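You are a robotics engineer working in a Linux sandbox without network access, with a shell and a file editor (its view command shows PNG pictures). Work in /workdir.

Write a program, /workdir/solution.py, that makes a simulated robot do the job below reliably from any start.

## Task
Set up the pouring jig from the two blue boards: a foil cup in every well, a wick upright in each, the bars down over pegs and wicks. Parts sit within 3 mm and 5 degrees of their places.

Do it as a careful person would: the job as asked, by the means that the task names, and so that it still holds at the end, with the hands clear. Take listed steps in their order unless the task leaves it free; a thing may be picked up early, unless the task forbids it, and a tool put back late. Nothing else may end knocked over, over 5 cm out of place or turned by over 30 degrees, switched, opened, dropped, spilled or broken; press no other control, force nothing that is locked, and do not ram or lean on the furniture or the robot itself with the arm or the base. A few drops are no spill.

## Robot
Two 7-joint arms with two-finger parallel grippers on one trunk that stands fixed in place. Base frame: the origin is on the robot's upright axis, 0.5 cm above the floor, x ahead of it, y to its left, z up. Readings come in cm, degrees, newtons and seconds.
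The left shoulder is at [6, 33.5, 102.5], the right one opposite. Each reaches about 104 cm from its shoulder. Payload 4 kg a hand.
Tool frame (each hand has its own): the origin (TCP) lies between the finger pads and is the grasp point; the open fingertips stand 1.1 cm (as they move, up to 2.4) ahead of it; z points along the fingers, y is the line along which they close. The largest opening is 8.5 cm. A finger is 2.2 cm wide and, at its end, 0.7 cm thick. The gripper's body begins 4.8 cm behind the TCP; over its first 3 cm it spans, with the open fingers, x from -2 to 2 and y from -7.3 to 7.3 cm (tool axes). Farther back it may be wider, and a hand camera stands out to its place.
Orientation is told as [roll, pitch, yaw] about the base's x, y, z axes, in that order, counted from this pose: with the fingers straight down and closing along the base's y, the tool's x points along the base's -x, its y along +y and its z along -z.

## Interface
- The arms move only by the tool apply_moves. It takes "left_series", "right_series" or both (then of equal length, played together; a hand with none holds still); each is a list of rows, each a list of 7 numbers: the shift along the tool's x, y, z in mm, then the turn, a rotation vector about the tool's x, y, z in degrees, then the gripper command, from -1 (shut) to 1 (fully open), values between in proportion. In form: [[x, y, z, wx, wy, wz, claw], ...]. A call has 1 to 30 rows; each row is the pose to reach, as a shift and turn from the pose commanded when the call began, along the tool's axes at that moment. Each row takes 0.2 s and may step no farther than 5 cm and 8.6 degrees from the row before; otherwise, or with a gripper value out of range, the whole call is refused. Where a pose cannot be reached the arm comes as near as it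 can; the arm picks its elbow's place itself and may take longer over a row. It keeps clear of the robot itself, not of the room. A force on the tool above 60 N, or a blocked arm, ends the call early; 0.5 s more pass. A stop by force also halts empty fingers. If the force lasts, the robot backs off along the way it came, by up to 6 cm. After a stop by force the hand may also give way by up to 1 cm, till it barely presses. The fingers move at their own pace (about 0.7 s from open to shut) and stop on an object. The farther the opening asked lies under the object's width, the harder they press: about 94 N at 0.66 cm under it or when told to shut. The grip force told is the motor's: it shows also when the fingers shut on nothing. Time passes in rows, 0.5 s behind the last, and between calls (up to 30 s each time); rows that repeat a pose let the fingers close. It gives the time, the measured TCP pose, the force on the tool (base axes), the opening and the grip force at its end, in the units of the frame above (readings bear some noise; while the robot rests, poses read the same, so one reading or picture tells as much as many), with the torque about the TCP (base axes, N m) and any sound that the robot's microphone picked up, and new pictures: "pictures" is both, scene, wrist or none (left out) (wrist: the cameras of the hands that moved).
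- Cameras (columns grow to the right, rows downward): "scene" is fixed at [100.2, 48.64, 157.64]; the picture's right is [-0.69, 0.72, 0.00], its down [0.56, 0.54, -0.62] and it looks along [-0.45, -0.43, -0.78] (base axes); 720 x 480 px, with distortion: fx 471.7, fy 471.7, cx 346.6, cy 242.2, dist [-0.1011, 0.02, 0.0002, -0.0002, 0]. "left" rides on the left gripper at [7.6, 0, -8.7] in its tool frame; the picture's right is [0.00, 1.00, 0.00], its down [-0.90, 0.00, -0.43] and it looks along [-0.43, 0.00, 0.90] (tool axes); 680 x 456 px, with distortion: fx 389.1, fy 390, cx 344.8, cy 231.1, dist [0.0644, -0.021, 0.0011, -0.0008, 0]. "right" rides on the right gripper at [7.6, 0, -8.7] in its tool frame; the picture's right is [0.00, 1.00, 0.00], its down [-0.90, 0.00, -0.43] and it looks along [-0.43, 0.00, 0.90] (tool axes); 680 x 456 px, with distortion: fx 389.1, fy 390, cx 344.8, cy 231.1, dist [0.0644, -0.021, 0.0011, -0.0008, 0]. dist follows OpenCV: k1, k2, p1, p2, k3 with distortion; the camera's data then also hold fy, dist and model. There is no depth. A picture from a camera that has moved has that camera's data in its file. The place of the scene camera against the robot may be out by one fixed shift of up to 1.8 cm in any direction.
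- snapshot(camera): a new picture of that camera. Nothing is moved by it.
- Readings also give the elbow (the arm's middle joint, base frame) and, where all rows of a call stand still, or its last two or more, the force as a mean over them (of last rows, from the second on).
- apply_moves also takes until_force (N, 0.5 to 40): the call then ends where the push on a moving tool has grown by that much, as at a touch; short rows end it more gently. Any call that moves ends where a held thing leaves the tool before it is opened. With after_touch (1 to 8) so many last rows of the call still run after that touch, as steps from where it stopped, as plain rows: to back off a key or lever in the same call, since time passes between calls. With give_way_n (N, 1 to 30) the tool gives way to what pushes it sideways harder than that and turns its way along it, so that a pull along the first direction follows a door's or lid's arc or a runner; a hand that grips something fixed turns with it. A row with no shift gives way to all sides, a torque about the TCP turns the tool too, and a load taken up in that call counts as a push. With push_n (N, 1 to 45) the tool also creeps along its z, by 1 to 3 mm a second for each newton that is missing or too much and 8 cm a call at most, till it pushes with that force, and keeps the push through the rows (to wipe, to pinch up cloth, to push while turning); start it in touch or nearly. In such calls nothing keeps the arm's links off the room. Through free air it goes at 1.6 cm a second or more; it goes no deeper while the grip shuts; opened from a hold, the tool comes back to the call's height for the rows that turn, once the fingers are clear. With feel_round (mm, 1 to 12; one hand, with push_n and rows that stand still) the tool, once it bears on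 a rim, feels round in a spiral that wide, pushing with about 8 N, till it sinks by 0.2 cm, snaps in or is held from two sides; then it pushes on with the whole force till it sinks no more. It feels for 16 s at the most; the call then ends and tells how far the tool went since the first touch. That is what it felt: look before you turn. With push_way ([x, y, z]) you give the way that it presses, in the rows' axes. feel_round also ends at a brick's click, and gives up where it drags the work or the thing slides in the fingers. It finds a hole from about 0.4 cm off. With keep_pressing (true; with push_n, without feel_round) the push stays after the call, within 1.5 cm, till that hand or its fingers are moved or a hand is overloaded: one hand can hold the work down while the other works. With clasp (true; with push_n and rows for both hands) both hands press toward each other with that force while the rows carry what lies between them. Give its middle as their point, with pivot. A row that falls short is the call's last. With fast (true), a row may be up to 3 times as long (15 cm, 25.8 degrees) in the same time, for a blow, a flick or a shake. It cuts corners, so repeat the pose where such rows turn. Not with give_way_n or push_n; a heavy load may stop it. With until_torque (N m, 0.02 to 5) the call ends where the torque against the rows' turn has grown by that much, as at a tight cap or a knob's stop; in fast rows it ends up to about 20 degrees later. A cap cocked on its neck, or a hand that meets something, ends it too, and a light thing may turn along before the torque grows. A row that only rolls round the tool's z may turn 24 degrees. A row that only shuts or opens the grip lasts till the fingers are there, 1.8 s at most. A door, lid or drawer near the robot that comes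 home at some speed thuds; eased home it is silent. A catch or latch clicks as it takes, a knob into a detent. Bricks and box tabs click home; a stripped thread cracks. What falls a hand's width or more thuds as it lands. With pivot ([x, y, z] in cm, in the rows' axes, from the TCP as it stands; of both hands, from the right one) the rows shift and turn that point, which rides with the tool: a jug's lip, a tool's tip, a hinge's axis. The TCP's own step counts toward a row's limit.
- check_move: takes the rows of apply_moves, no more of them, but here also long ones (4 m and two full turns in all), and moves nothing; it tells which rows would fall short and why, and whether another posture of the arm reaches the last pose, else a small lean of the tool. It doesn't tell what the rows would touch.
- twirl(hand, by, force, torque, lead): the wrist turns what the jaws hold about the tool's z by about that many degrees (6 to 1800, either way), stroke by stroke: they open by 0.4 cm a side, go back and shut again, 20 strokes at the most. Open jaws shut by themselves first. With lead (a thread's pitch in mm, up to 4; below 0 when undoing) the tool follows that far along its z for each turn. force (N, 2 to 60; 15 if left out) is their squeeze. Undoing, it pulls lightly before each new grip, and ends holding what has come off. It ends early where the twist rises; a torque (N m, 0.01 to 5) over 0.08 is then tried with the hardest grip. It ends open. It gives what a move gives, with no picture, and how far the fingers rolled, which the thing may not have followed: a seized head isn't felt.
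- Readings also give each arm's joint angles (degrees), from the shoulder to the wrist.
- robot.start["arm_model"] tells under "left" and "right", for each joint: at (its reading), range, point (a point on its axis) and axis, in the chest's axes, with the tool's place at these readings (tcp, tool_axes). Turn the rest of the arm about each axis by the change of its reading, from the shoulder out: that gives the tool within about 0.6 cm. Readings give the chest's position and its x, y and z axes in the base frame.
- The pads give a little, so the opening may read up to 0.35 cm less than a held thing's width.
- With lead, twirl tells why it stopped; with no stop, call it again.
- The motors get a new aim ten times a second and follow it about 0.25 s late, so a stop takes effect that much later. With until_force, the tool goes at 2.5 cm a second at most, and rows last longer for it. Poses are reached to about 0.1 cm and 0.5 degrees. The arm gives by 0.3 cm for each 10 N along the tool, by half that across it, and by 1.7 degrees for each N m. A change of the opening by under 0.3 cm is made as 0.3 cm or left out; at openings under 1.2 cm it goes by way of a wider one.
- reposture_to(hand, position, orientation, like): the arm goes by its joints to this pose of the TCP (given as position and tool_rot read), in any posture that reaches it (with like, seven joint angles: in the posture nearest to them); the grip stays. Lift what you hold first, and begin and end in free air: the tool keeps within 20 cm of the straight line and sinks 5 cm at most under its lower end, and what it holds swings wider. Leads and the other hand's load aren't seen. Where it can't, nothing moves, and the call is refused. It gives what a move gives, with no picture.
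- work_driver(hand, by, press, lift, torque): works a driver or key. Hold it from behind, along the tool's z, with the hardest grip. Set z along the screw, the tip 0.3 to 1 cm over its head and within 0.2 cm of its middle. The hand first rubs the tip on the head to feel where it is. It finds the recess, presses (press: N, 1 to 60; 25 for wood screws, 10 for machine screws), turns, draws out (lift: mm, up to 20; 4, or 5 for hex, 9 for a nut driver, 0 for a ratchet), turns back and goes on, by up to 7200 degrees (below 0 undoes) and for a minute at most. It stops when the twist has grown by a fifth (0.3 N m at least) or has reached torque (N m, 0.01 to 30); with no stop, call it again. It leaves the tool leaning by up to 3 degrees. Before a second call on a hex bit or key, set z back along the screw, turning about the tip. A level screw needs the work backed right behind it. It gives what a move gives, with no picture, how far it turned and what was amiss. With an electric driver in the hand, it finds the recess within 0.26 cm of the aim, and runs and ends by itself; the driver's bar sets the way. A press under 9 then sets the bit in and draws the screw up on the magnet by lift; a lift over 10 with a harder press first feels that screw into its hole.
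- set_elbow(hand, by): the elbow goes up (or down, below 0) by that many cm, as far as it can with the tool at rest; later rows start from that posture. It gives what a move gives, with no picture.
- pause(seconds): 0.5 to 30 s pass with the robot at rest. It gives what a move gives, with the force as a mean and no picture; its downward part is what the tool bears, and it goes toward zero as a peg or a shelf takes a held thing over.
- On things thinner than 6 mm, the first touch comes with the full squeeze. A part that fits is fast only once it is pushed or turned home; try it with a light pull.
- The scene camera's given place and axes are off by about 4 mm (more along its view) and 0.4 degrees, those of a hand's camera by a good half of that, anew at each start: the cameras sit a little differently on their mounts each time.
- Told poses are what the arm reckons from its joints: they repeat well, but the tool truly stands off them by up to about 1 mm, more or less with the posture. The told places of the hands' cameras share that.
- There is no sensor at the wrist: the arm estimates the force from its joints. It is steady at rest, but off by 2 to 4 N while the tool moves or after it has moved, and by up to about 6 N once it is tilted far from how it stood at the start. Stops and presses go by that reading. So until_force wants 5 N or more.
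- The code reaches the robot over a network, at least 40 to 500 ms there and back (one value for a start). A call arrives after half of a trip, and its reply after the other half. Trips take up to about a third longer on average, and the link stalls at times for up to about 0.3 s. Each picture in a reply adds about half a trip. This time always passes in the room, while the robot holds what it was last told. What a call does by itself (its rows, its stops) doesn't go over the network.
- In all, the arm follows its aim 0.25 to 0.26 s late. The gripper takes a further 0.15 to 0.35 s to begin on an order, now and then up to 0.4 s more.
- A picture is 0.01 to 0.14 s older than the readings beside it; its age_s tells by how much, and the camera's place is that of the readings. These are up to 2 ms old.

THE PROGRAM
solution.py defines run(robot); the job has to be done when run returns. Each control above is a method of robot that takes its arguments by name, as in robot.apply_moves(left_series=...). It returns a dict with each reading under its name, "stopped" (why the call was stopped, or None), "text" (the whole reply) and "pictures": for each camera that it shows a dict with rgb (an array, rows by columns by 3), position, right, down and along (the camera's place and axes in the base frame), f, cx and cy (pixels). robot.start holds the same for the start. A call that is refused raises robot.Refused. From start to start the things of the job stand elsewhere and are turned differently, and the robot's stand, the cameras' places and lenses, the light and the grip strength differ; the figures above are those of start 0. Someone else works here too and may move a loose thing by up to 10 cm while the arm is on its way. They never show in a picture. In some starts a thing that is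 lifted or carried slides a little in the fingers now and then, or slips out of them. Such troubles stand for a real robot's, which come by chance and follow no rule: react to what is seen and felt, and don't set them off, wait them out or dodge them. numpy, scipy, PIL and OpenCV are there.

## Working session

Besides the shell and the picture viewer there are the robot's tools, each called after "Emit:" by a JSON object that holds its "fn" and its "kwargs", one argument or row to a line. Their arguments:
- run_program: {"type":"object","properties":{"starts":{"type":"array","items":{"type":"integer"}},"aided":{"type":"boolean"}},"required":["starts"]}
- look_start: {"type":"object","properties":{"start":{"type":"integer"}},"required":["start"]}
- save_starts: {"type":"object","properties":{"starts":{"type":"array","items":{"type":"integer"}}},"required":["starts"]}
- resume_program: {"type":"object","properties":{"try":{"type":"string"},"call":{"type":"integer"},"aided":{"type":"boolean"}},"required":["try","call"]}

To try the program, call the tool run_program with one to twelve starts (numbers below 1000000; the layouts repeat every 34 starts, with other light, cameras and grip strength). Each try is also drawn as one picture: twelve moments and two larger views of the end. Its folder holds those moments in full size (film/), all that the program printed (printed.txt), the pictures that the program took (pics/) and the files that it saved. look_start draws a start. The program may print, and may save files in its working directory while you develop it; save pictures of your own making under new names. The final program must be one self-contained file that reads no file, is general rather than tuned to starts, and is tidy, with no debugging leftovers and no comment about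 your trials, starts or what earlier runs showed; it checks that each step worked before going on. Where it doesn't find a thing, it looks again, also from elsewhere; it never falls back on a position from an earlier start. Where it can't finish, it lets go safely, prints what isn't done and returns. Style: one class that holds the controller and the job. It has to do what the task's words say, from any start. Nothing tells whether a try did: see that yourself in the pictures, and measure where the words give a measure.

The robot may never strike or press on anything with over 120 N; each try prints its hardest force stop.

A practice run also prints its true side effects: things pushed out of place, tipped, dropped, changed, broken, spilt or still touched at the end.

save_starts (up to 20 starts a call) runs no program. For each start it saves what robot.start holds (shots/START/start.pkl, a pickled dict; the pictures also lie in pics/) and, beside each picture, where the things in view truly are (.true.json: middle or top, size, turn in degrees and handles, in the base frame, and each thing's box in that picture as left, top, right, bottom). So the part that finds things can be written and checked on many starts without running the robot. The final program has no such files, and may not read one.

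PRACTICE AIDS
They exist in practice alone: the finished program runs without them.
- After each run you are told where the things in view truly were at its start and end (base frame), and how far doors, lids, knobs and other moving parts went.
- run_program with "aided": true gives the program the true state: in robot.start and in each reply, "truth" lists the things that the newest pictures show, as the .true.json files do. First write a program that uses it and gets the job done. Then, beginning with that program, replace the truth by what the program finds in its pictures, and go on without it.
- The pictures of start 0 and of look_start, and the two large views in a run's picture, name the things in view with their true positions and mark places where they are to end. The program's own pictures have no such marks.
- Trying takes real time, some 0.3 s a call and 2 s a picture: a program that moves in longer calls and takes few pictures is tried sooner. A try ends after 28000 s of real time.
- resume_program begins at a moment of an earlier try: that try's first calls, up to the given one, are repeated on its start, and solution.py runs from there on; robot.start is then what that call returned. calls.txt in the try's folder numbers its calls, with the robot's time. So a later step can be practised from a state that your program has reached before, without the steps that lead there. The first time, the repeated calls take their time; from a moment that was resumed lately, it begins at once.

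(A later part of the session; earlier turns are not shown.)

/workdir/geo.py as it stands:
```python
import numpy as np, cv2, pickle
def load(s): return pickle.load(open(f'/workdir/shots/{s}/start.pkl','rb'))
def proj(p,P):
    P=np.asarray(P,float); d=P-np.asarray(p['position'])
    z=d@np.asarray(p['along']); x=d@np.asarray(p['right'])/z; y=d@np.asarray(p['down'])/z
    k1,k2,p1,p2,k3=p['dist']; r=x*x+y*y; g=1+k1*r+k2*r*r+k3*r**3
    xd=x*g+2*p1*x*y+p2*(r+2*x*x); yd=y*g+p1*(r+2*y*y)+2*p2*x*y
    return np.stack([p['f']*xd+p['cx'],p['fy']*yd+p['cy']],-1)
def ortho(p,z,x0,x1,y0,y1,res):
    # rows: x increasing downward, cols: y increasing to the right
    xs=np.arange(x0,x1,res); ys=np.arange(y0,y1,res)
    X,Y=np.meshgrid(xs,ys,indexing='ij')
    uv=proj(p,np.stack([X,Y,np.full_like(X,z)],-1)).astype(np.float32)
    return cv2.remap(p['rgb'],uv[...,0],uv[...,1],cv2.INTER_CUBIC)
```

View /workdir/v/m0.png

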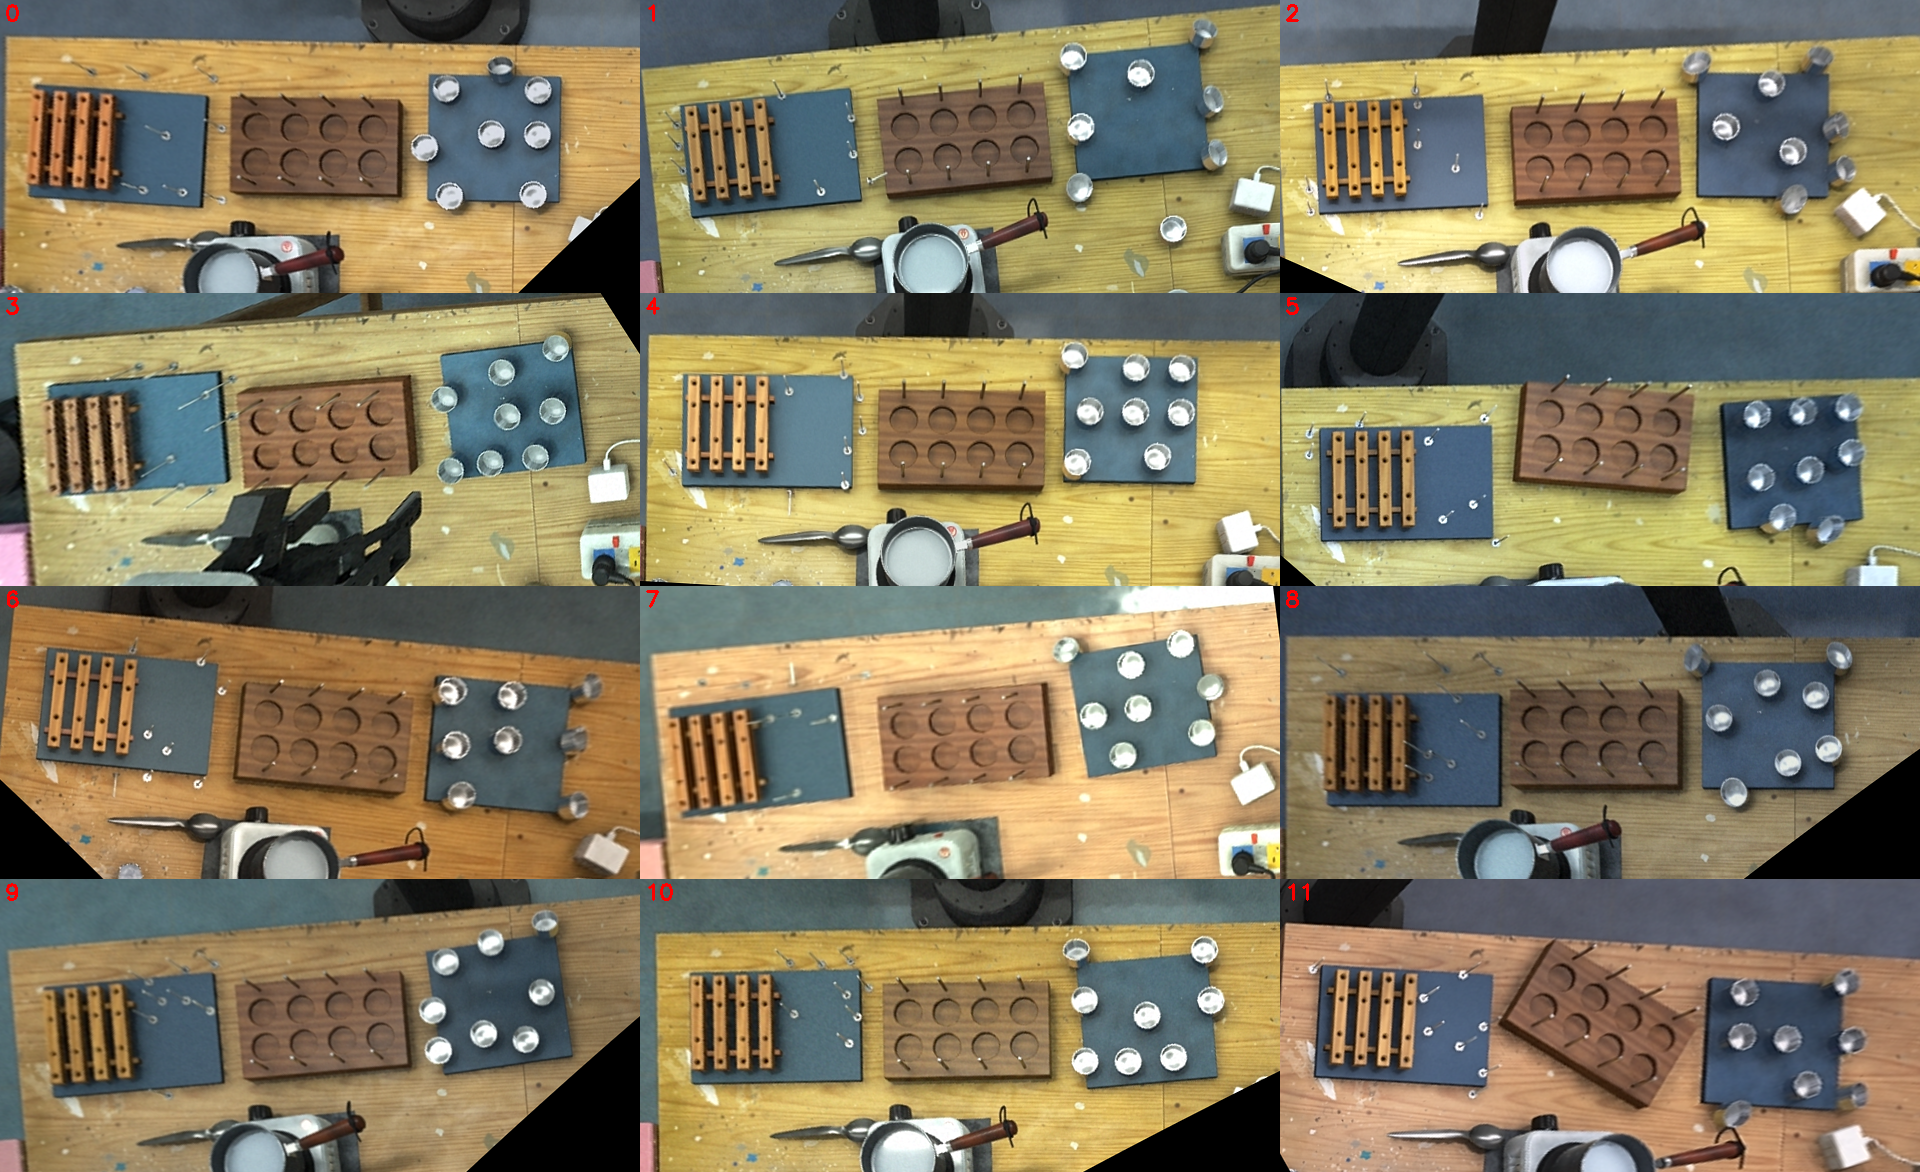

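View /workdir/v/m1.png

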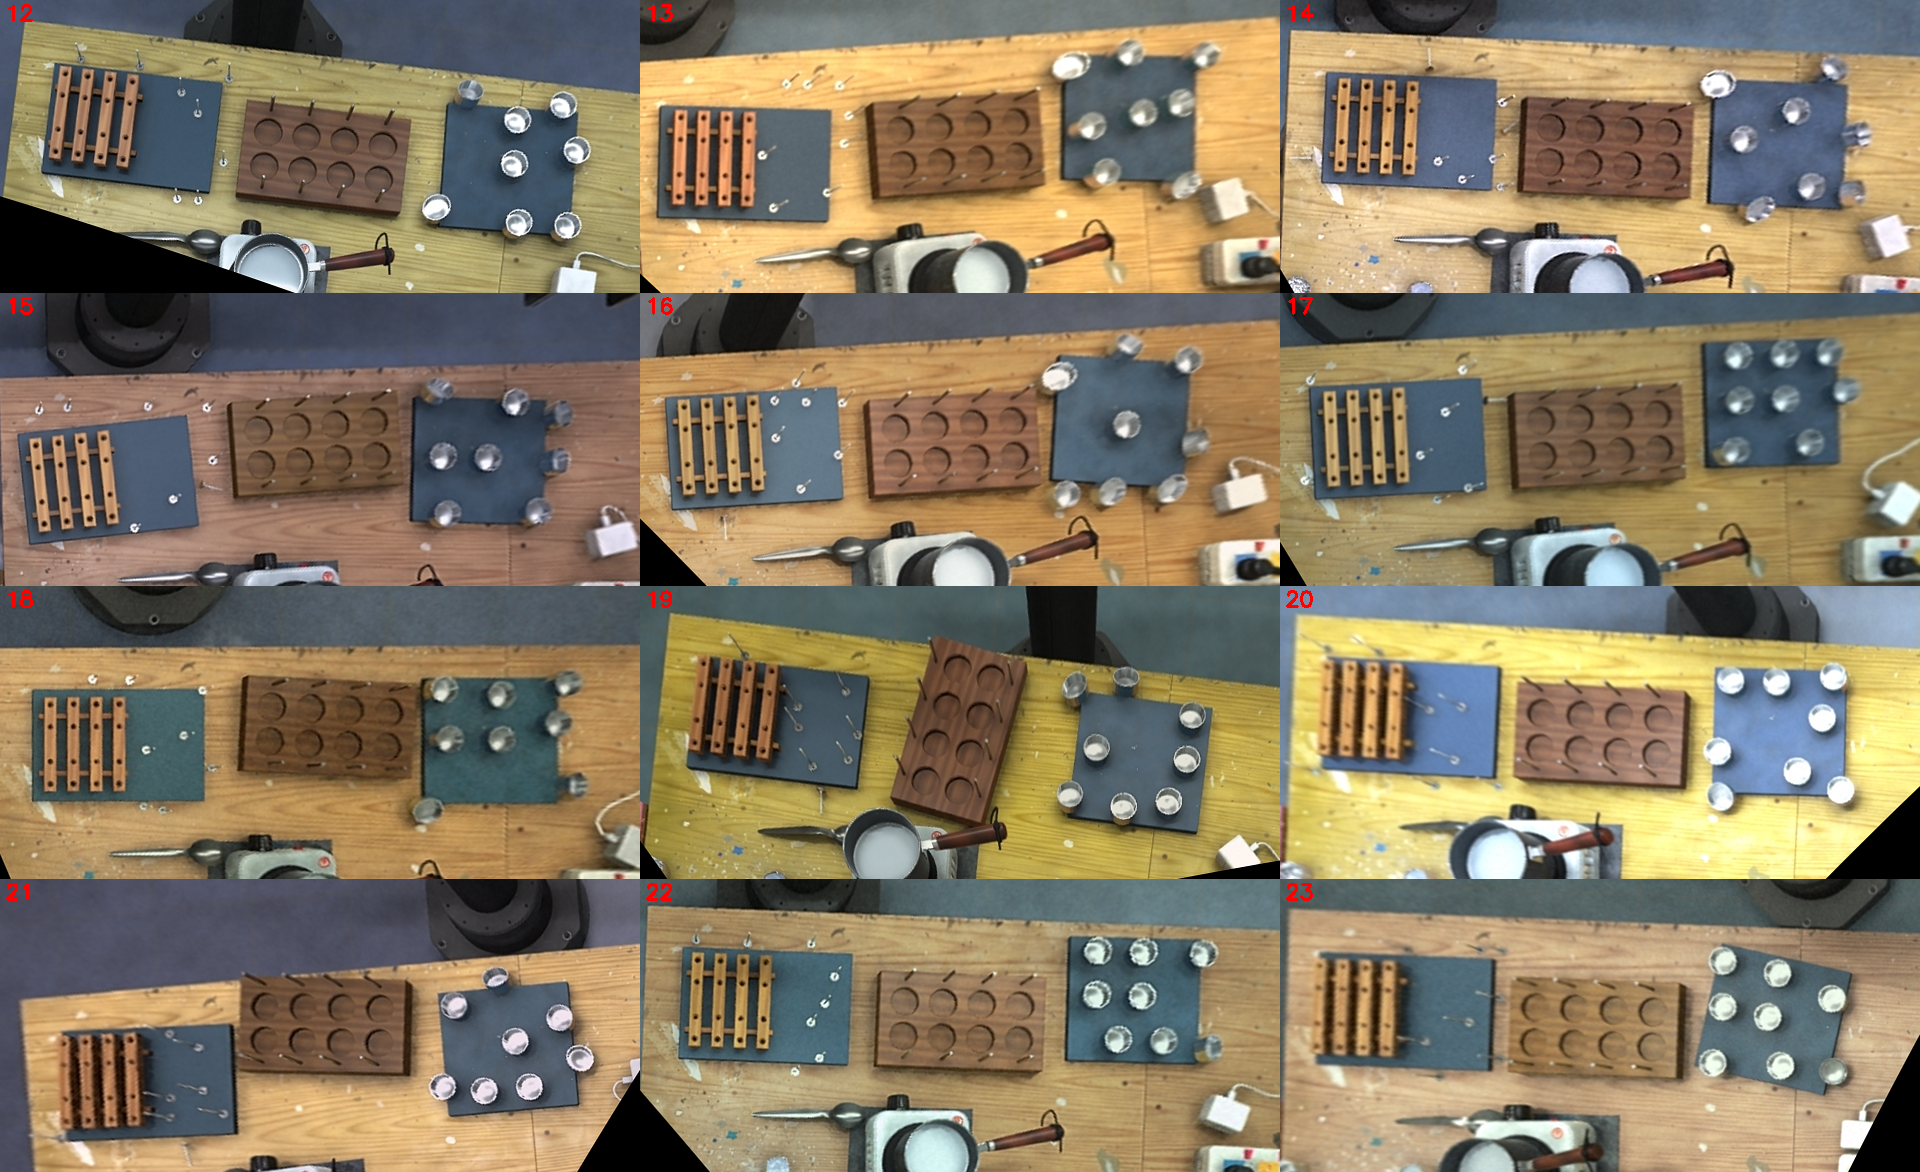

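View /workdir/v/m2.png

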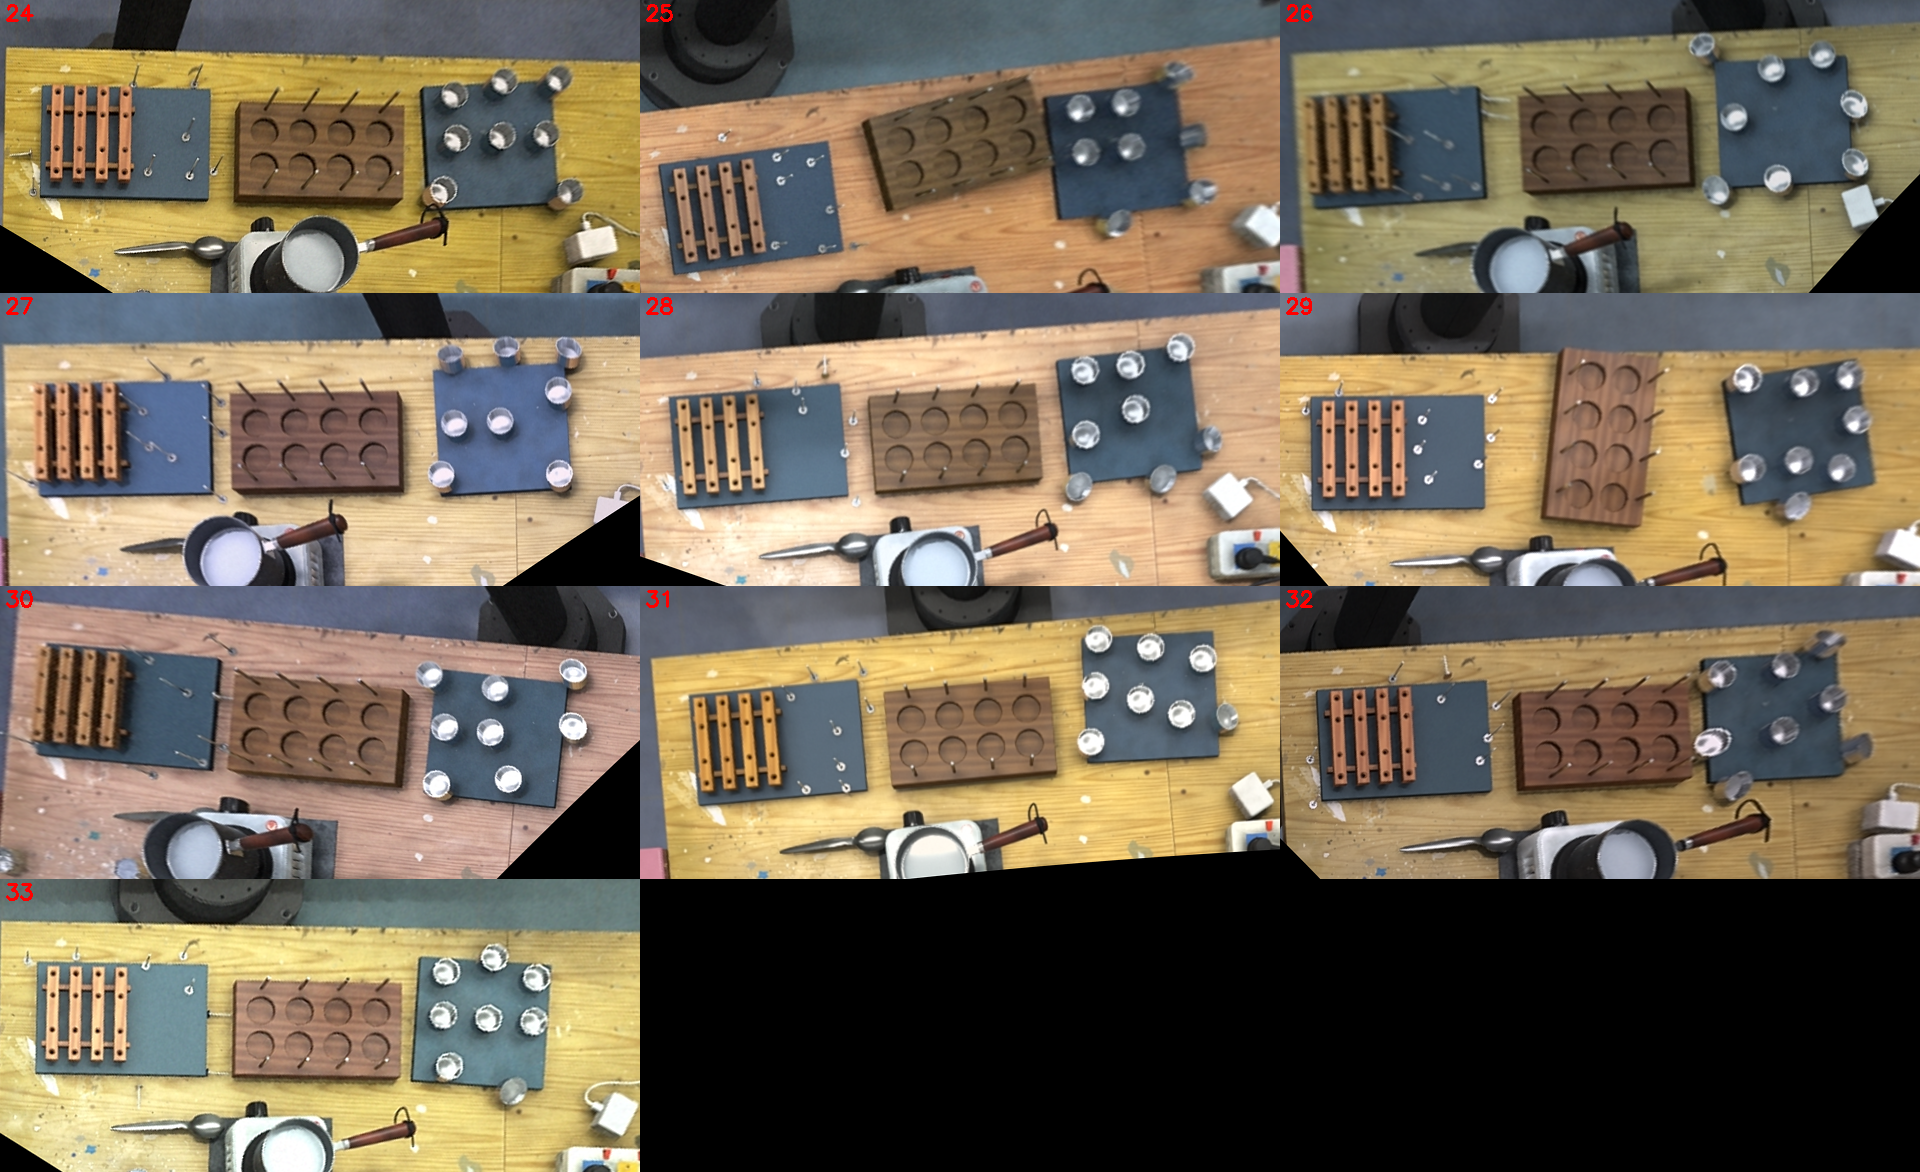

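```bash
cd /workdir; cat > base.py <<'E'
import numpy as np, cv2, pickle, time
from scipy.spatial.transform import Rotation as Rot
R0=np.diag([-1.,1.,-1.])
def rot(rpy): return Rot.from_euler('xyz',rpy,degrees=True).as_matrix()@R0
class B:
    def __init__(s,robot):
        s.r=robot; s.last=robot.start; s.cmd={}; s.grip={}; s.n=0; s.log=[]
        for h in ('left','right'):
            s.cmd[h]=s.pose(h); s.grip[h]=min(1,s.last[h+'_gripper_width']/4.25-1)
    def pose(s,h): return np.array(s.last[h+'_position'],float),rot(s.last[h+'_tool_rot'])
    def move(s,h,p=None,R=None,w=None,step=4.0,hold=0,**kw):
        p0,Ra=s.cmd[h]; p=p0 if p is None else np.array(p,float); R=Ra if R is None else R
        if w is not None: s.grip[h]=float(np.clip(w/4.25-1,-1,1))
        while True:
            p0,Ra=s.cmd[h]
            d=Ra.T@(p-p0); rv=Rot.from_matrix(Ra.T@R).as_rotvec(degrees=True)
            n=max(1,int(np.ceil(max(np.linalg.norm(d)/step,np.linalg.norm(rv)/8))))
            m=min(n,30-hold)
            rows=[[*(d*10*k/n),*(rv*k/n),s.grip[h]] for k in range(1,m+1)]
            if m==n: rows+= [rows[-1]]*hold
            s.last=s.r.apply_moves(**{h+'_series':[[float(v) for v in r] for r in rows]},**kw)
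            s.cmd[h]=(p0+Ra@d*m/n,Ra@Rot.from_rotvec(rv*m/n,degrees=True).as_matrix())
            if s.last['stopped']:
                print('STOP',s.last['stopped']); s.cmd[h]=s.pose(h); break
            if m==n: break
        return s.last
    def snap(s,cam,tag=''):
        r=s.r.snapshot(camera=cam); s.last={**s.last,**r}
        d={k:v for k,v in r.items()}; d['tag']=tag; d['cam']=cam; s.log.append(d); return r
    def save(s): pickle.dump(s.log,open('log.pkl','wb'))
    def show(s,h,t=''):
        l=s.last; p,R=s.pose(h)
        print(t,h,'t',l['clock'],'pos',l[h+'_position'],'err',np.round(p-s.cmd[h][0],3),np.round(Rot.from_matrix(R@s.cmd[h][1].T).as_rotvec(degrees=True),2),'F',l[h+'_wrist_force'],'w',l[h+'_gripper_width'],'gf',l[h+'_grip_force'],'J',l[h+'_joint angles'])
E
cat base.py > solution.py; cat >> solution.py <<'E'
def run(robot):
    b=B(robot)
    print(robot.start['truth'])
    def look(h,P,dist,yaw=0,pitch=0,tag=''):
        R=rot([0,pitch,yaw]); al=R@np.array([-0.43,0,0.9027]); c=np.array(P)-al*dist
        p=c-R@np.array([7.6,0,-8.7]); b.move(h,p,R,hold=1); b.show(h,tag); r=b.snap(h,tag); print([ (t['name'],t['centre']) for t in r['truth']])
        return r
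    b.move('left',[45,40,105])
    r=look('right',[70.5,4.2,78],28,tag='jig')
    print(r['text'])
    look('right',[70.5,4.2,78],18,tag='jig')
    look('right',[70.5,4.2,78],22,pitch=25,tag='jig')
    look('right',[70.5,-28,78],22,pitch=25,tag='bars')
    look('right',[70.5,-28,78],18,tag='bars')
    look('right',[68.6,-18.7,77],17,tag='wick')
    look('right',[59.6,-12.1,77],16,tag='wick')
    look('right',[59.6,-12.1,77],16,yaw=60,tag='wick')
    look('right',[68.6,-20,77],32,pitch=25,tag='wick')
    b.move('right',[45,-30,105],rot([0,0,0]))
    look('left',[68,30,77],30,pitch=25,tag='cups')
    look('left',[69.1,30.7,77],17,tag='cups')
    look('left',[59.2,32,77],17,tag='cups')
    look('left',[59.2,32,77],18,pitch=25,tag='cups')
    b.save()
E
```

```text
(no output)
```

Emit:
{"fn": "run_program", "kwargs": {
  "starts": [0],
  "aided": true
}}

```text
start 0: the program ran to its end; ended at 33 s after 28 calls; force stops 0; side effects: none; picture: runs/004_start0/film.png
truly, at the start (base frame, cm): pouring jig middle [70.5, 4.2, 78.2], turned -91.0 degrees; pleated foil cup middle [62.7, 37.6, 77.1], turned -91.0 degrees; pleated foil cup middle [59.2, 32.0, 76.9], turned -25.0 degrees; pleated foil cup middle [62.4, 24.0, 77.1], turned -45.0 degrees; pleated foil cup middle [69.3, 37.5, 77.1], turned -22.0 degrees; pleated foil cup middle [69.1, 30.7, 77.1], turned 1.0 degrees; pleated foil cup middle [71.1, 20.7, 77.1], turned -86.0 degrees; pleated foil cup middle [78.1, 36.8, 77.1], turned -74.0 degrees; pleated foil cup middle [78.3, 24.4, 77.1], turned -55.0 degrees; long straight wick middle [59.6, -12.1, 77.2], turned 73.0 degrees; long straight wick middle [78.1, -11.0, 77.2], turned 36.0 degrees; long straight wick middle [68.6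, -18.7, 78.0], turned -17.0 degrees; long straight wick middle [77.2, -16.3, 78.0], turned -43.0 degrees; long straight wick middle [76.8, -22.3, 78.0], turned -129.0 degrees; long straight wick middle [58.6, -30.5, 77.2], turned 9.0 degrees; long straight wick middle [59.2, -22.5, 77.2], turned 153.0 degrees
truly, at the end (base frame, cm): pouring jig middle [70.5, 4.2, 78.2], turned -91.0 degrees; pleated foil cup middle [62.7, 37.6, 77.1], turned -91.0 degrees; pleated foil cup middle [59.2, 32.0, 76.9], turned -25.0 degrees; pleated foil cup middle [62.4, 24.0, 77.1], turned -45.0 degrees; pleated foil cup middle [69.3, 37.5, 77.1], turned -22.0 degrees; pleated foil cup middle [69.1, 30.7, 77.1], turned 1.0 degrees; pleated foil cup middle [71.1, 20.7, 77.1], turned -86.0 degrees; pleated foil cup middle [78.1, 36.8, 77.1], turned -74.0 degrees; pleated foil cup middle [78.3, 24.4, 77.1], turned -55.0 degrees; long straight wick middle [59.6, -12.1, 77.2], turned 73.0 degrees; long straight wick middle [78.1, -11.0, 77.2], turned 36.0 degrees; long straight wick middle [68.6, -18.7, 78.0], turned -17.0 degrees; long straight wick middle [77.2, -16.3, 78.0], turned -43.0 degrees; long straight wick middle [76.8, -22.3, 78.0], turned -129.0 degrees; long straight wick middle [58.6, -30.5, 77.2], turned 9.0 degrees; long straight wick middle [59.2, -22.5, 77.2], turned 153.0 degrees
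6   0.01] F [-0.1, 0.5, 0.8] w 8.52 gf 0.1 J [-23.5, 50.5, -44.8, 79.9, 40.6, 58.9, 151.7]
[('pouring jig', [70.5, 4.2, 78.2]), ('pleated foil cup', [62.7, 37.6, 77.1]), ('pleated foil cup', [59.2, 32.0, 76.9]), ('pleated foil cup', [62.4, 24.0, 77.1]), ('pleated foil cup', [69.3, 37.5, 77.1]), ('pleated foil cup', [69.1, 30.7, 77.1]), ('pleated foil cup', [71.1, 20.7, 77.1]), ('pleated foil cup', [78.1, 36.8, 77.1]), ('pleated foil cup', [78.3, 24.4, 77.1]), ('long straight wick', [59.6, -12.1, 77.2]), ('long straight wick', [78.1, -11.0, 77.2]), ('long straight wick', [68.6, -18.7, 78.0]), ('long straight wick', [77.2, -16.3, 78.0]), ('long straight wick', [76.8, -22.3, 78.0]), ('long straight wick', [58.6, -30.5, 77.2]), ('long straight wick', [59.2, -22.5, 77.2])]
cups left t 31.5 pos [54.24, 34.52, 84.58] err [-5.25   2.52   0.934] [ 0.1  -6.7   0.01] F [-0.1, -0.3, -1.0] w 8.52 gf 0.0 J [-31.0, 41.7, -45.6, 101.8, 41.6, 46.9, 146.1]
[('pouring jig', [70.5, 4.2, 78.2]), ('pleated foil cup', [62.7, 37.6, 77.1]), ('pleated foil cup', [59.2, 32.0, 76.9]), ('pleated foil cup', [62.4, 24.0, 77.1]), ('pleated foil cup', [69.3, 37.5, 77.1]), ('pleated foil cup', [69.1, 30.7, 77.1]), ('pleated foil cup', [71.1, 20.7, 77.1]), ('pleated foil cup', [78.1, 36.8, 77.1]), ('pleated foil cup', [78.3, 24.4, 77.1]), ('long straight wick', [59.6, -12.1, 77.2]), ('long straight wick', [78.1, -11.0, 77.2]), ('long straight wick', [68.6, -18.7, 78.0]), ('long straight wick', [77.2, -16.3, 78.0]), ('long straight wick', [76.8, -22.3, 78.0]), ('long straight wick', [58.6, -30.5, 77.2]), ('long straight wick', [59.2, -22.5, 77.2])]
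cups left t 33.2 pos [57.08, 34.53, 85.14] err [-5.183  2.53   1.239] [-0.19 -7.    0.07] F [0.0, 0.4, -0.6] w 8.52 gf 0.1 J [-20.3, 58.5, -43.8, 65.1, 32.2, 87.0, 159.7]
[('pouring jig', [70.5, 4.2, 78.2]), ('pleated foil cup', [62.7, 37.6, 77.1]), ('pleated foil cup', [59.2, 32.0, 76.9]), ('pleated foil cup', [62.4, 24.0, 77.1]), ('pleated foil cup', [69.3, 37.5, 77.1]), ('pleated foil cup', [69.1, 30.7, 77.1]), ('pleated foil cup', [71.1, 20.7, 77.1]), ('pleated foil cup', [78.1, 36.8, 77.1]), ('pleated foil cup', [78.3, 24.4, 77.1]), ('long straight wick', [59.6, -12.1, 77.2]), ('long straight wick', [78.1, -11.0, 77.2]), ('long straight wick', [68.6, -18.7, 78.0]), ('long straight wick', [77.2, -16.3, 78.0]), ('long straight wick', [76.8, -22.3, 78.0]), ('long straight wick', [58.6, -30.5, 77.2]), ('long straight wick', [59.2, -22.5, 77.2])]
```

```bash
cd /workdir; ls runs/004_start0 runs/004_start0/pics; grep -v "^\[" runs/004_start0/printed.txt | cut -c1-300; cat runs/004_start0/calls.txt | cut -c1-200
```

```text
runs/004_start0:
calls.txt
film
film.png
log.pkl
pics
printed.txt
solution.py

runs/004_start0/pics:
000_left.json
000_left.png
000_right.json
000_right.png
000_scene.json
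000_scene.png
004_right.json
004_right.png
006_right.json
006_right.png
008_right.json
008_right.png
011_right.json
011_right.png
013_right.json
013_right.png
015_right.json
015_right.png
017_right.json
017_right.png
020_right.json
020_right.png
022_right.json
022_right.png
026_left.json
026_left.png
029_left.json
029_left.png
031_left.json
031_left.png
033_left.json
033_left.png
jig right t 5.7 pos [65.42, 3.67, 94.85] err [-0.64  -0.53   0.274] [ 0.2 -0.2  0. ] F [1.0, -0.5, 0.1] w 8.52 gf 0.1 J [31.4, 71.5, -28.9, 1.4, 28.6, 107.1, 147.9]
taken
jig right t 7.3 pos [67.16, 3.61, 90.81] err [-3.2   -0.59   5.261] [ 0.3 -0.6  0. ] F [-0.1, 0.4, -0.5] w 8.52 gf 0.0 J [30.4, 74.4, -27.3, 2.3, 27.1, 102.9, 148.5]
jig right t 8.2 pos [67.1, 3.52, 90.79] err [-6.43 -0.68  1.89] [  0.3  -25.4   -0.06] F [0.8, -0.7, -0.6] w 8.52 gf 0.0 J [30.3, 74.3, -27.4, 2.5, 27.0, 103.0, 148.5]
bars right t 11.3 pos [67.12, -28.69, 90.57] err [-6.41 -0.69  1.67] [  0.39 -25.4   -0.09] F [0.7, -0.5, 0.1] w 8.52 gf 0.0 J [-7.8, 50.5, -27.4, 59.1, 21.3, 74.4, 163.8]
bars right t 13.1 pos [65.68, -28.61, 86.17] err [-4.68  -0.61   0.621] [  0.45 -25.3   -0.09] F [2.8, -0.3, 0.0] w 8.52 gf 0.0 J [-13.3, 39.6, -28.5, 98.9, 48.3, 26.7, 134.0]
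wick right t 14.6 pos [65.14, -19.29, 83.91] err [-3.75  -0.59   0.264] [  0.35 -25.2   -0.11] F [2.2, -1.4, -0.7] w 8.52 gf 0.0 J [2.3, 41.7, -21.9, 97.5, 52.0, 26.8, 119.8]
wick right t 16.1 pos [57.8, -12.71, 79.47] err [-2.52  -0.61  -3.273] [  0.35 -25.3   -0.11] F [1.2, -0.7, 1.5] w 8.52 gf 0.0 J [23.1, 40.9, -6.2, 108.3, 63.1, 16.8, 93.8]
wick right t 18.6 pos [57.46, -12.02, 79.29] err [-2.5   -0.544 -3.453] [  0.37 -25.19   0.04] F [1.3, -0.4, -0.7] w 8.52 gf 0.1 J [15.7, 42.8, -18.8, 107.9, 74.7, 24.4, 144.6]
wick right t 21.3 pos [61.4, -20.74, 97.97] err [-10.148  -0.74    0.072] [  0.77 -25.4   -0.27] F [0.1, -1.1, -1.2] w 8.52 gf 0.1 J [-4.6, 42.3, -35.5, 63.8, 22.8, 79.8, 152.8]
cups left t 27.8 pos [64.24, 32.46, 98.07] err [-6.725  2.46   2.171] [ 0.1  -6.8   0.16] F [-0.4, -0.1, 0.4] w 8.52 gf 0.0 J [-2.8, 62.0, -20.4, 20.2, 16.7, 117.0, 175.1]
cups left t 29.9 pos [64.1, 33.21, 85.75] err [-5.29   2.51   2.104] [ 0.1  -6.6   0.01] F [-0.1, 0.5, 0.8] w 8.52 gf 0.1 J [-23.5, 50.5, -44.8, 79.9, 40.6, 58.9, 151.7]
cups left t 31.5 pos [54.24, 34.52, 84.58] err [-5.25   2.52   0.934] [ 0.1  -6.7   0.01] F [-0.1, -0.3, -1.0] w 8.52 gf 0.0 J [-31.0, 41.7, -45.6, 101.8, 41.6, 46.9, 146.1]
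cups left t 33.2 pos [57.08, 34.53, 85.14] err [-5.183  2.53   1.239] [-0.19 -7.    0.07] F [0.0, 0.4, -0.6] w 8.52 gf 0.1 J [-20.3, 58.5, -43.8, 65.1, 32.2, 87.0, 159.7]
1 2.6 s apply_moves
2 5.7 s apply_moves
3 5.8 s snapshot
4 7.3 s apply_moves
5 7.4 s snapshot
6 8.2 s apply_moves
7 8.3 s snapshot
8 11.3 s apply_moves
9 11.4 s snapshot
10 13.1 s apply_moves
11 13.1 s snapshot
12 14.6 s apply_moves
13 14.6 s snapshot
14 16.1 s apply_moves
15 16.1 s snapshot
16 18.6 s apply_moves
17 18.6 s snapshot
18 21.3 s apply_moves
19 21.3 s snapshot
20 24.4 s apply_moves
21 27.8 s apply_moves
22 27.8 s snapshot
23 29.9 s apply_moves
24 29.9 s snapshot
25 31.5 s apply_moves
26 31.6 s snapshot
27 33.2 s apply_moves
28 33.3 s snapshot
```

```bash
cd /workdir; cat > mont.py <<'E'
import sys,cv2,numpy as np
def mont(ims,out,cols=2,scale=1):
    ims=[cv2.imread(i) if isinstance(i,str) else i for i in ims]
    h=max(i.shape[0] for i in ims); w=max(i.shape[1] for i in ims)
    ims=[cv2.copyMakeBorder(i,0,h-i.shape[0],0,w-i.shape[1],0) for i in ims]
    while len(ims)%cols: ims.append(ims[0]*0)
    M=np.vstack([np.hstack(ims[i:i+cols]) for i in range(0,len(ims),cols)])
    if scale!=1: M=cv2.resize(M,None,fx=scale,fy=scale,interpolation=cv2.INTER_AREA if scale<1 else cv2.INTER_CUBIC)
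    cv2.imwrite(out,M)
if __name__=='__main__': mont(sys.argv[3:],sys.argv[1],int(sys.argv[2]))
E
P=runs/004_start0/pics; python3 mont.py v/a.png 2 $P/006_right.png $P/013_right.png $P/015_right.png $P/017_right.png $P/029_left.png $P/031_left.png
```

```text
(no output)
```

View /workdir/v/a.png

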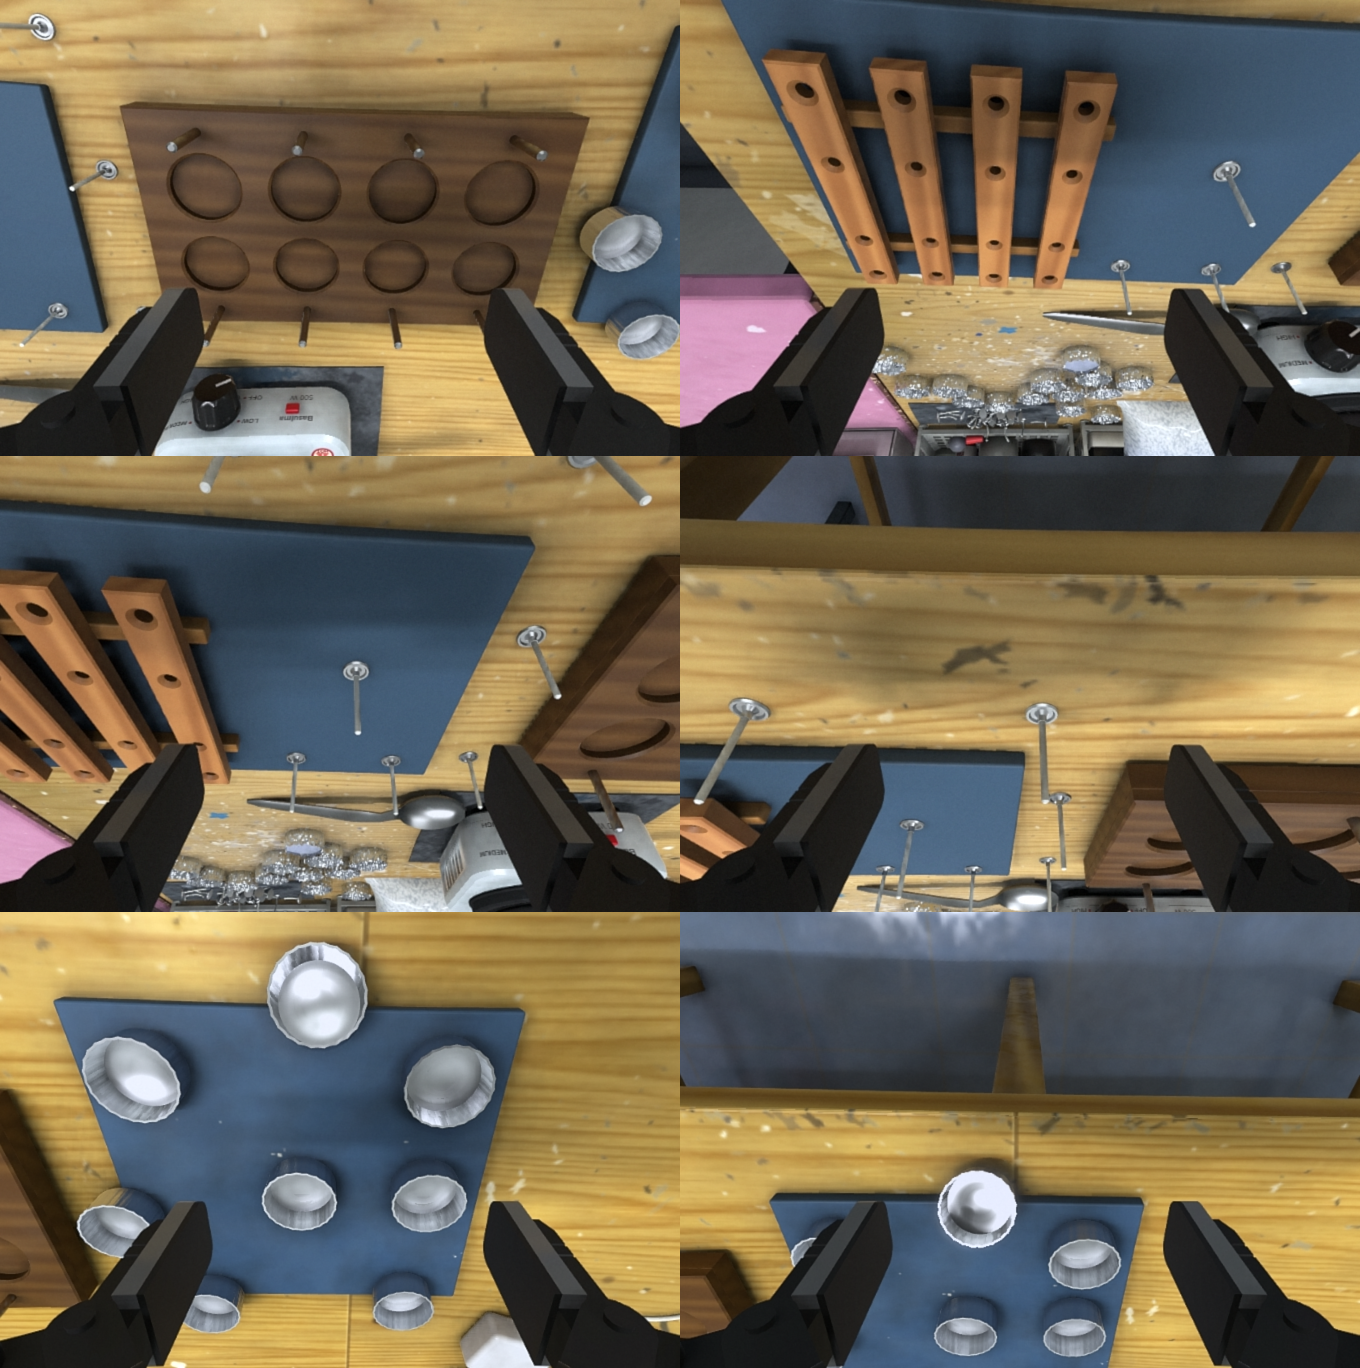

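```bash
cd /workdir; python3 -c "
from geo import *; from base import *
np.set_printoptions(precision=2,suppress=True)
for s in range(0,34,2):
  d=load(s)
  for h in ('left','right'):
    p=d['pictures'][h]; R=rot(d[h+'_tool_rot']); 
    print(s,h,R.T@(p['position']-np.array(d[h+'_position'])),R.T@p['along'],R.T@p['right'],p['f'],p['cx'],p['cy'],p['dist'][:2],p['rgb'].shape,d[h+'_joint angles'][-1])
"
cat >> base.py <<'E'
SH={'left':np.array([6,33.5,102.5]),'right':np.array([6,-33.5,102.5])}
def lean(a,t):
    a,t=np.radians([a,t]); z=np.array([np.sin(t)*np.cos(a),np.sin(t)*np.sin(a),-np.cos(t)]); x=np.array([np.cos(t)*np.cos(a),np.cos(t)*np.sin(a),np.sin(t)])
    return np.stack([x,np.cross(z,x),z],1)
def azi(h,P): d=np.array(P)-SH[h]; return np.degrees(np.arctan2(d[1],d[0]))
def reach(h,p,R): return np.linalg.norm(np.array(p)-R[:,2]*31-SH[h])
def flip(b,h):
    j=b.last[h+'_joint angles'][-1]; sg=b.r.start['arm_model'][h]['axis'][-1][2]
    ang=-np.sign(j)*np.sign(sg)*170
    p,R=b.cmd[h]; b.move(h,p,Rot.from_euler('z',ang,degrees=True).as_matrix()@R); b.show(h,'flip')
def look(b,h,P,dist,da=0,t=25,tag='',snap=True):
    R=lean(azi(h,P)+da,t); al=R@np.array([-0.43,0,0.9027]); c=np.array(P)-al*dist
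    p=c-R@np.array([7.6,0,-8.7]); print('reach',round(reach(h,p,R),1)); b.move(h,p,R,hold=1); b.show(h,tag)
    if snap: return b.snap(h,tag)
E
cat base.py > solution.py; cat >> solution.py <<'E'
def run(robot):
    b=B(robot)
    b.move('left',[45,40,105]); flip(b,'left'); flip(b,'right')
    J=[70.5,4.2,77.5]
    look(b,'right',J,30,t=40,tag='jig')
    look(b,'right',J,22,t=40,tag='jig')
    look(b,'right',J,22,t=55,tag='jig')
    look(b,'right',J,22,da=-30,t=40,tag='jig')
    look(b,'right',[70.5,-3,77.5],18,da=-20,t=30,tag='jig')
    look(b,'right',[70.5,-3,77.5],18,da=30,t=45,tag='jig')
    Bc=[68.5,-32,77.5]
    look(b,'right',Bc,18,tag='bars')
    look(b,'right',Bc,18,t=0,tag='bars')
    look(b,'right',Bc,20,t=50,tag='bars')
    look(b,'right',Bc,18,da=60,t=30,tag='bars')
    look(b,'right',[68.6,-18.7,77],18,tag='wick')
    look(b,'right',[68.6,-18.7,77],18,t=0,tag='wick')
    look(b,'right',[68.6,-18.7,77],18,t=50,tag='wick')
    look(b,'right',[68.6,-24,76],32,t=30,tag='wick')
    for w in (6,4.5,3.9,1.8,1.0,0):
        b.move('right',w=w,hold=4); b.show('right'); b.snap('right','fing')
    b.move('right',[45,-30,105],lean(0,0))
    look(b,'left',[68,30,77],30,t=30,tag='cups')
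    look(b,'left',[69.1,30.7,77],18,tag='cups')
    look(b,'left',[69.1,30.7,77],18,t=5,tag='cups')
    look(b,'left',[69.1,30.7,77],18,t=50,tag='cups')
    look(b,'left',[59.2,32,77],18,tag='cups')
    b.save()
E
```

```text
0 left [ 7.63  0.07 -8.69] [-0.43 -0.    0.9 ] [-0.  1.  0.] 389.1 344.8 231.1 [ 0.06 -0.02] (456, 680, 3) 150.3
0 right [ 7.45  0.01 -8.78] [-0.43 -0.    0.9 ] [-0.  1.  0.] 389.1 344.8 231.1 [ 0.06 -0.02] (456, 680, 3) 142.9
2 left [ 7.6   0.09 -8.69] [-0.43  0.    0.9 ] [ 0.  1. -0.] 389.1 344.8 231.1 [ 0.06 -0.02] (456, 680, 3) 148.0
2 right [ 7.43  0.01 -8.8 ] [-0.43  0.    0.9 ] [ 0.  1. -0.] 389.1 344.8 231.1 [ 0.06 -0.02] (456, 680, 3) 143.7
4 left [ 7.63  0.05 -8.68] [-0.43 -0.    0.9 ] [0. 1. 0.] 389.1 344.8 231.1 [ 0.06 -0.02] (456, 680, 3) 151.3
4 right [ 7.44  0.03 -8.77] [-0.43 -0.    0.9 ] [-0.  1.  0.] 389.1 344.8 231.1 [ 0.06 -0.02] (456, 680, 3) 152.5
6 left [ 7.62  0.06 -8.7 ] [-0.43  0.    0.9 ] [ 0.  1. -0.] 389.1 344.8 231.1 [ 0.06 -0.02] (456, 680, 3) 152.0
6 right [ 7.41  0.03 -8.8 ] [-0.43  0.    0.9 ] [0. 1. 0.] 389.1 344.8 231.1 [ 0.06 -0.02] (456, 680, 3) 143.3
8 left [ 7.63  0.08 -8.71] [-0.43  0.    0.9 ] [-0.  1. -0.] 389.1 344.8 231.1 [ 0.06 -0.02] (456, 680, 3) 147.2
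8 right [ 7.41  0.   -8.81] [-0.43  0.    0.9 ] [0. 1. 0.] 389.1 344.8 231.1 [ 0.06 -0.02] (456, 680, 3) 146.5
10 left [ 7.62  0.1  -8.69] [-0.43 -0.    0.9 ] [-0.  1.  0.] 389.1 344.8 231.1 [ 0.06 -0.02] (456, 680, 3) -157.2
10 right [ 7.42  0.   -8.8 ] [-0.43 -0.    0.9 ] [0. 1. 0.] 389.1 344.8 231.1 [ 0.06 -0.02] (456, 680, 3) 141.3
12 left [ 7.61  0.07 -8.68] [-0.43  0.    0.9 ] [0. 1. 0.] 389.1 344.8 231.1 [ 0.06 -0.02] (456, 680, 3) 159.7
12 right [ 7.41  0.02 -8.82] [-0.43 -0.    0.9 ] [0. 1. 0.] 389.1 344.8 231.1 [ 0.06 -0.02] (456, 680, 3) 148.8
14 left [ 7.65  0.05 -8.7 ] [-0.43  0.    0.9 ] [ 0.  1. -0.] 389.1 344.8 231.1 [ 0.06 -0.02] (456, 680, 3) 139.5
14 right [ 7.44  0.01 -8.8 ] [-0.43  0.    0.9 ] [-0.  1. -0.] 389.1 344.8 231.1 [ 0.06 -0.02] (456, 680, 3) 151.9
16 left [ 7.61  0.09 -8.72] [-0.43  0.    0.9 ] [ 0.  1. -0.] 389.1 344.8 231.1 [ 0.06 -0.02] (456, 680, 3) 149.7
16 right [ 7.43  0.03 -8.8 ] [-0.43  0.    0.9 ] [ 0.  1. -0.] 389.1 344.8 231.1 [ 0.06 -0.02] (456, 680, 3) 141.5
18 left [ 7.61  0.07 -8.72] [-0.43  0.    0.9 ] [0. 1. 0.] 389.1 344.8 231.1 [ 0.06 -0.02] (456, 680, 3) 142.2
18 right [ 7.43  0.   -8.81] [-0.43  0.    0.9 ] [ 0.  1. -0.] 389.1 344.8 231.1 [ 0.06 -0.02] (456, 680, 3) 149.3
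20 left [ 7.62  0.06 -8.69] [-0.43  0.    0.9 ] [ 0.  1. -0.] 389.1 344.8 231.1 [ 0.06 -0.02] (456, 680, 3) 141.4
20 right [ 7.42 -0.04 -8.78] [-0.43  0.    0.9 ] [ 0.  1. -0.] 389.1 344.8 231.1 [ 0.06 -0.02] (456, 680, 3) 146.6
22 left [ 7.62  0.04 -8.7 ] [-0.43  0.    0.9 ] [ 0.  1. -0.] 389.1 344.8 231.1 [ 0.06 -0.02] (456, 680, 3) 154.9
22 right [ 7.44  0.   -8.79] [-0.43  0.    0.9 ] [ 0.  1. -0.] 389.1 344.8 231.1 [ 0.06 -0.02] (456, 680, 3) 137.8
24 left [ 7.62  0.06 -8.67] [-0.43 -0.    0.9 ] [0. 1. 0.] 389.1 344.8 231.1 [ 0.06 -0.02] (456, 680, 3) 130.1
24 right [ 7.47 -0.01 -8.8 ] [-0.43  0.    0.9 ] [ 0.  1. -0.] 389.1 344.8 231.1 [ 0.06 -0.02] (456, 680, 3) 142.8
26 left [ 7.62  0.07 -8.7 ] [-0.43  0.    0.9 ] [-0.  1. -0.] 389.1 344.8 231.1 [ 0.06 -0.02] (456, 680, 3) 138.1
26 right [ 7.44  0.   -8.8 ] [-0.43 -0.    0.9 ] [-0.  1.  0.] 389.1 344.8 231.1 [ 0.06 -0.02] (456, 680, 3) -135.1
28 left [ 7.63  0.07 -8.71] [-0.43 -0.    0.9 ] [-0.  1.  0.] 389.1 344.8 231.1 [ 0.06 -0.02] (456, 680, 3) 139.4
28 right [ 7.41 -0.01 -8.79] [-0.43 -0.    0.9 ] [-0.  1.  0.] 389.1 344.8 231.1 [ 0.06 -0.02] (456, 680, 3) 141.5
30 left [ 7.62  0.08 -8.68] [-0.43  0.    0.9 ] [-0.  1. -0.] 389.1 344.8 231.1 [ 0.06 -0.02] (456, 680, 3) 140.3
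30 right [ 7.44  0.   -8.81] [-0.43  0.    0.9 ] [-0.  1. -0.] 389.1 344.8 231.1 [ 0.06 -0.02] (456, 680, 3) 151.6
32 left [ 7.61  0.06 -8.72] [-0.43  0.    0.9 ] [-0.  1. -0.] 389.1 344.8 231.1 [ 0.06 -0.02] (456, 680, 3) 154.6
32 right [ 7.45  0.03 -8.78] [-0.43  0.    0.9 ] [-0.  1. -0.] 389.1 344.8 231.1 [ 0.06 -0.02] (456, 680, 3) 138.7
```

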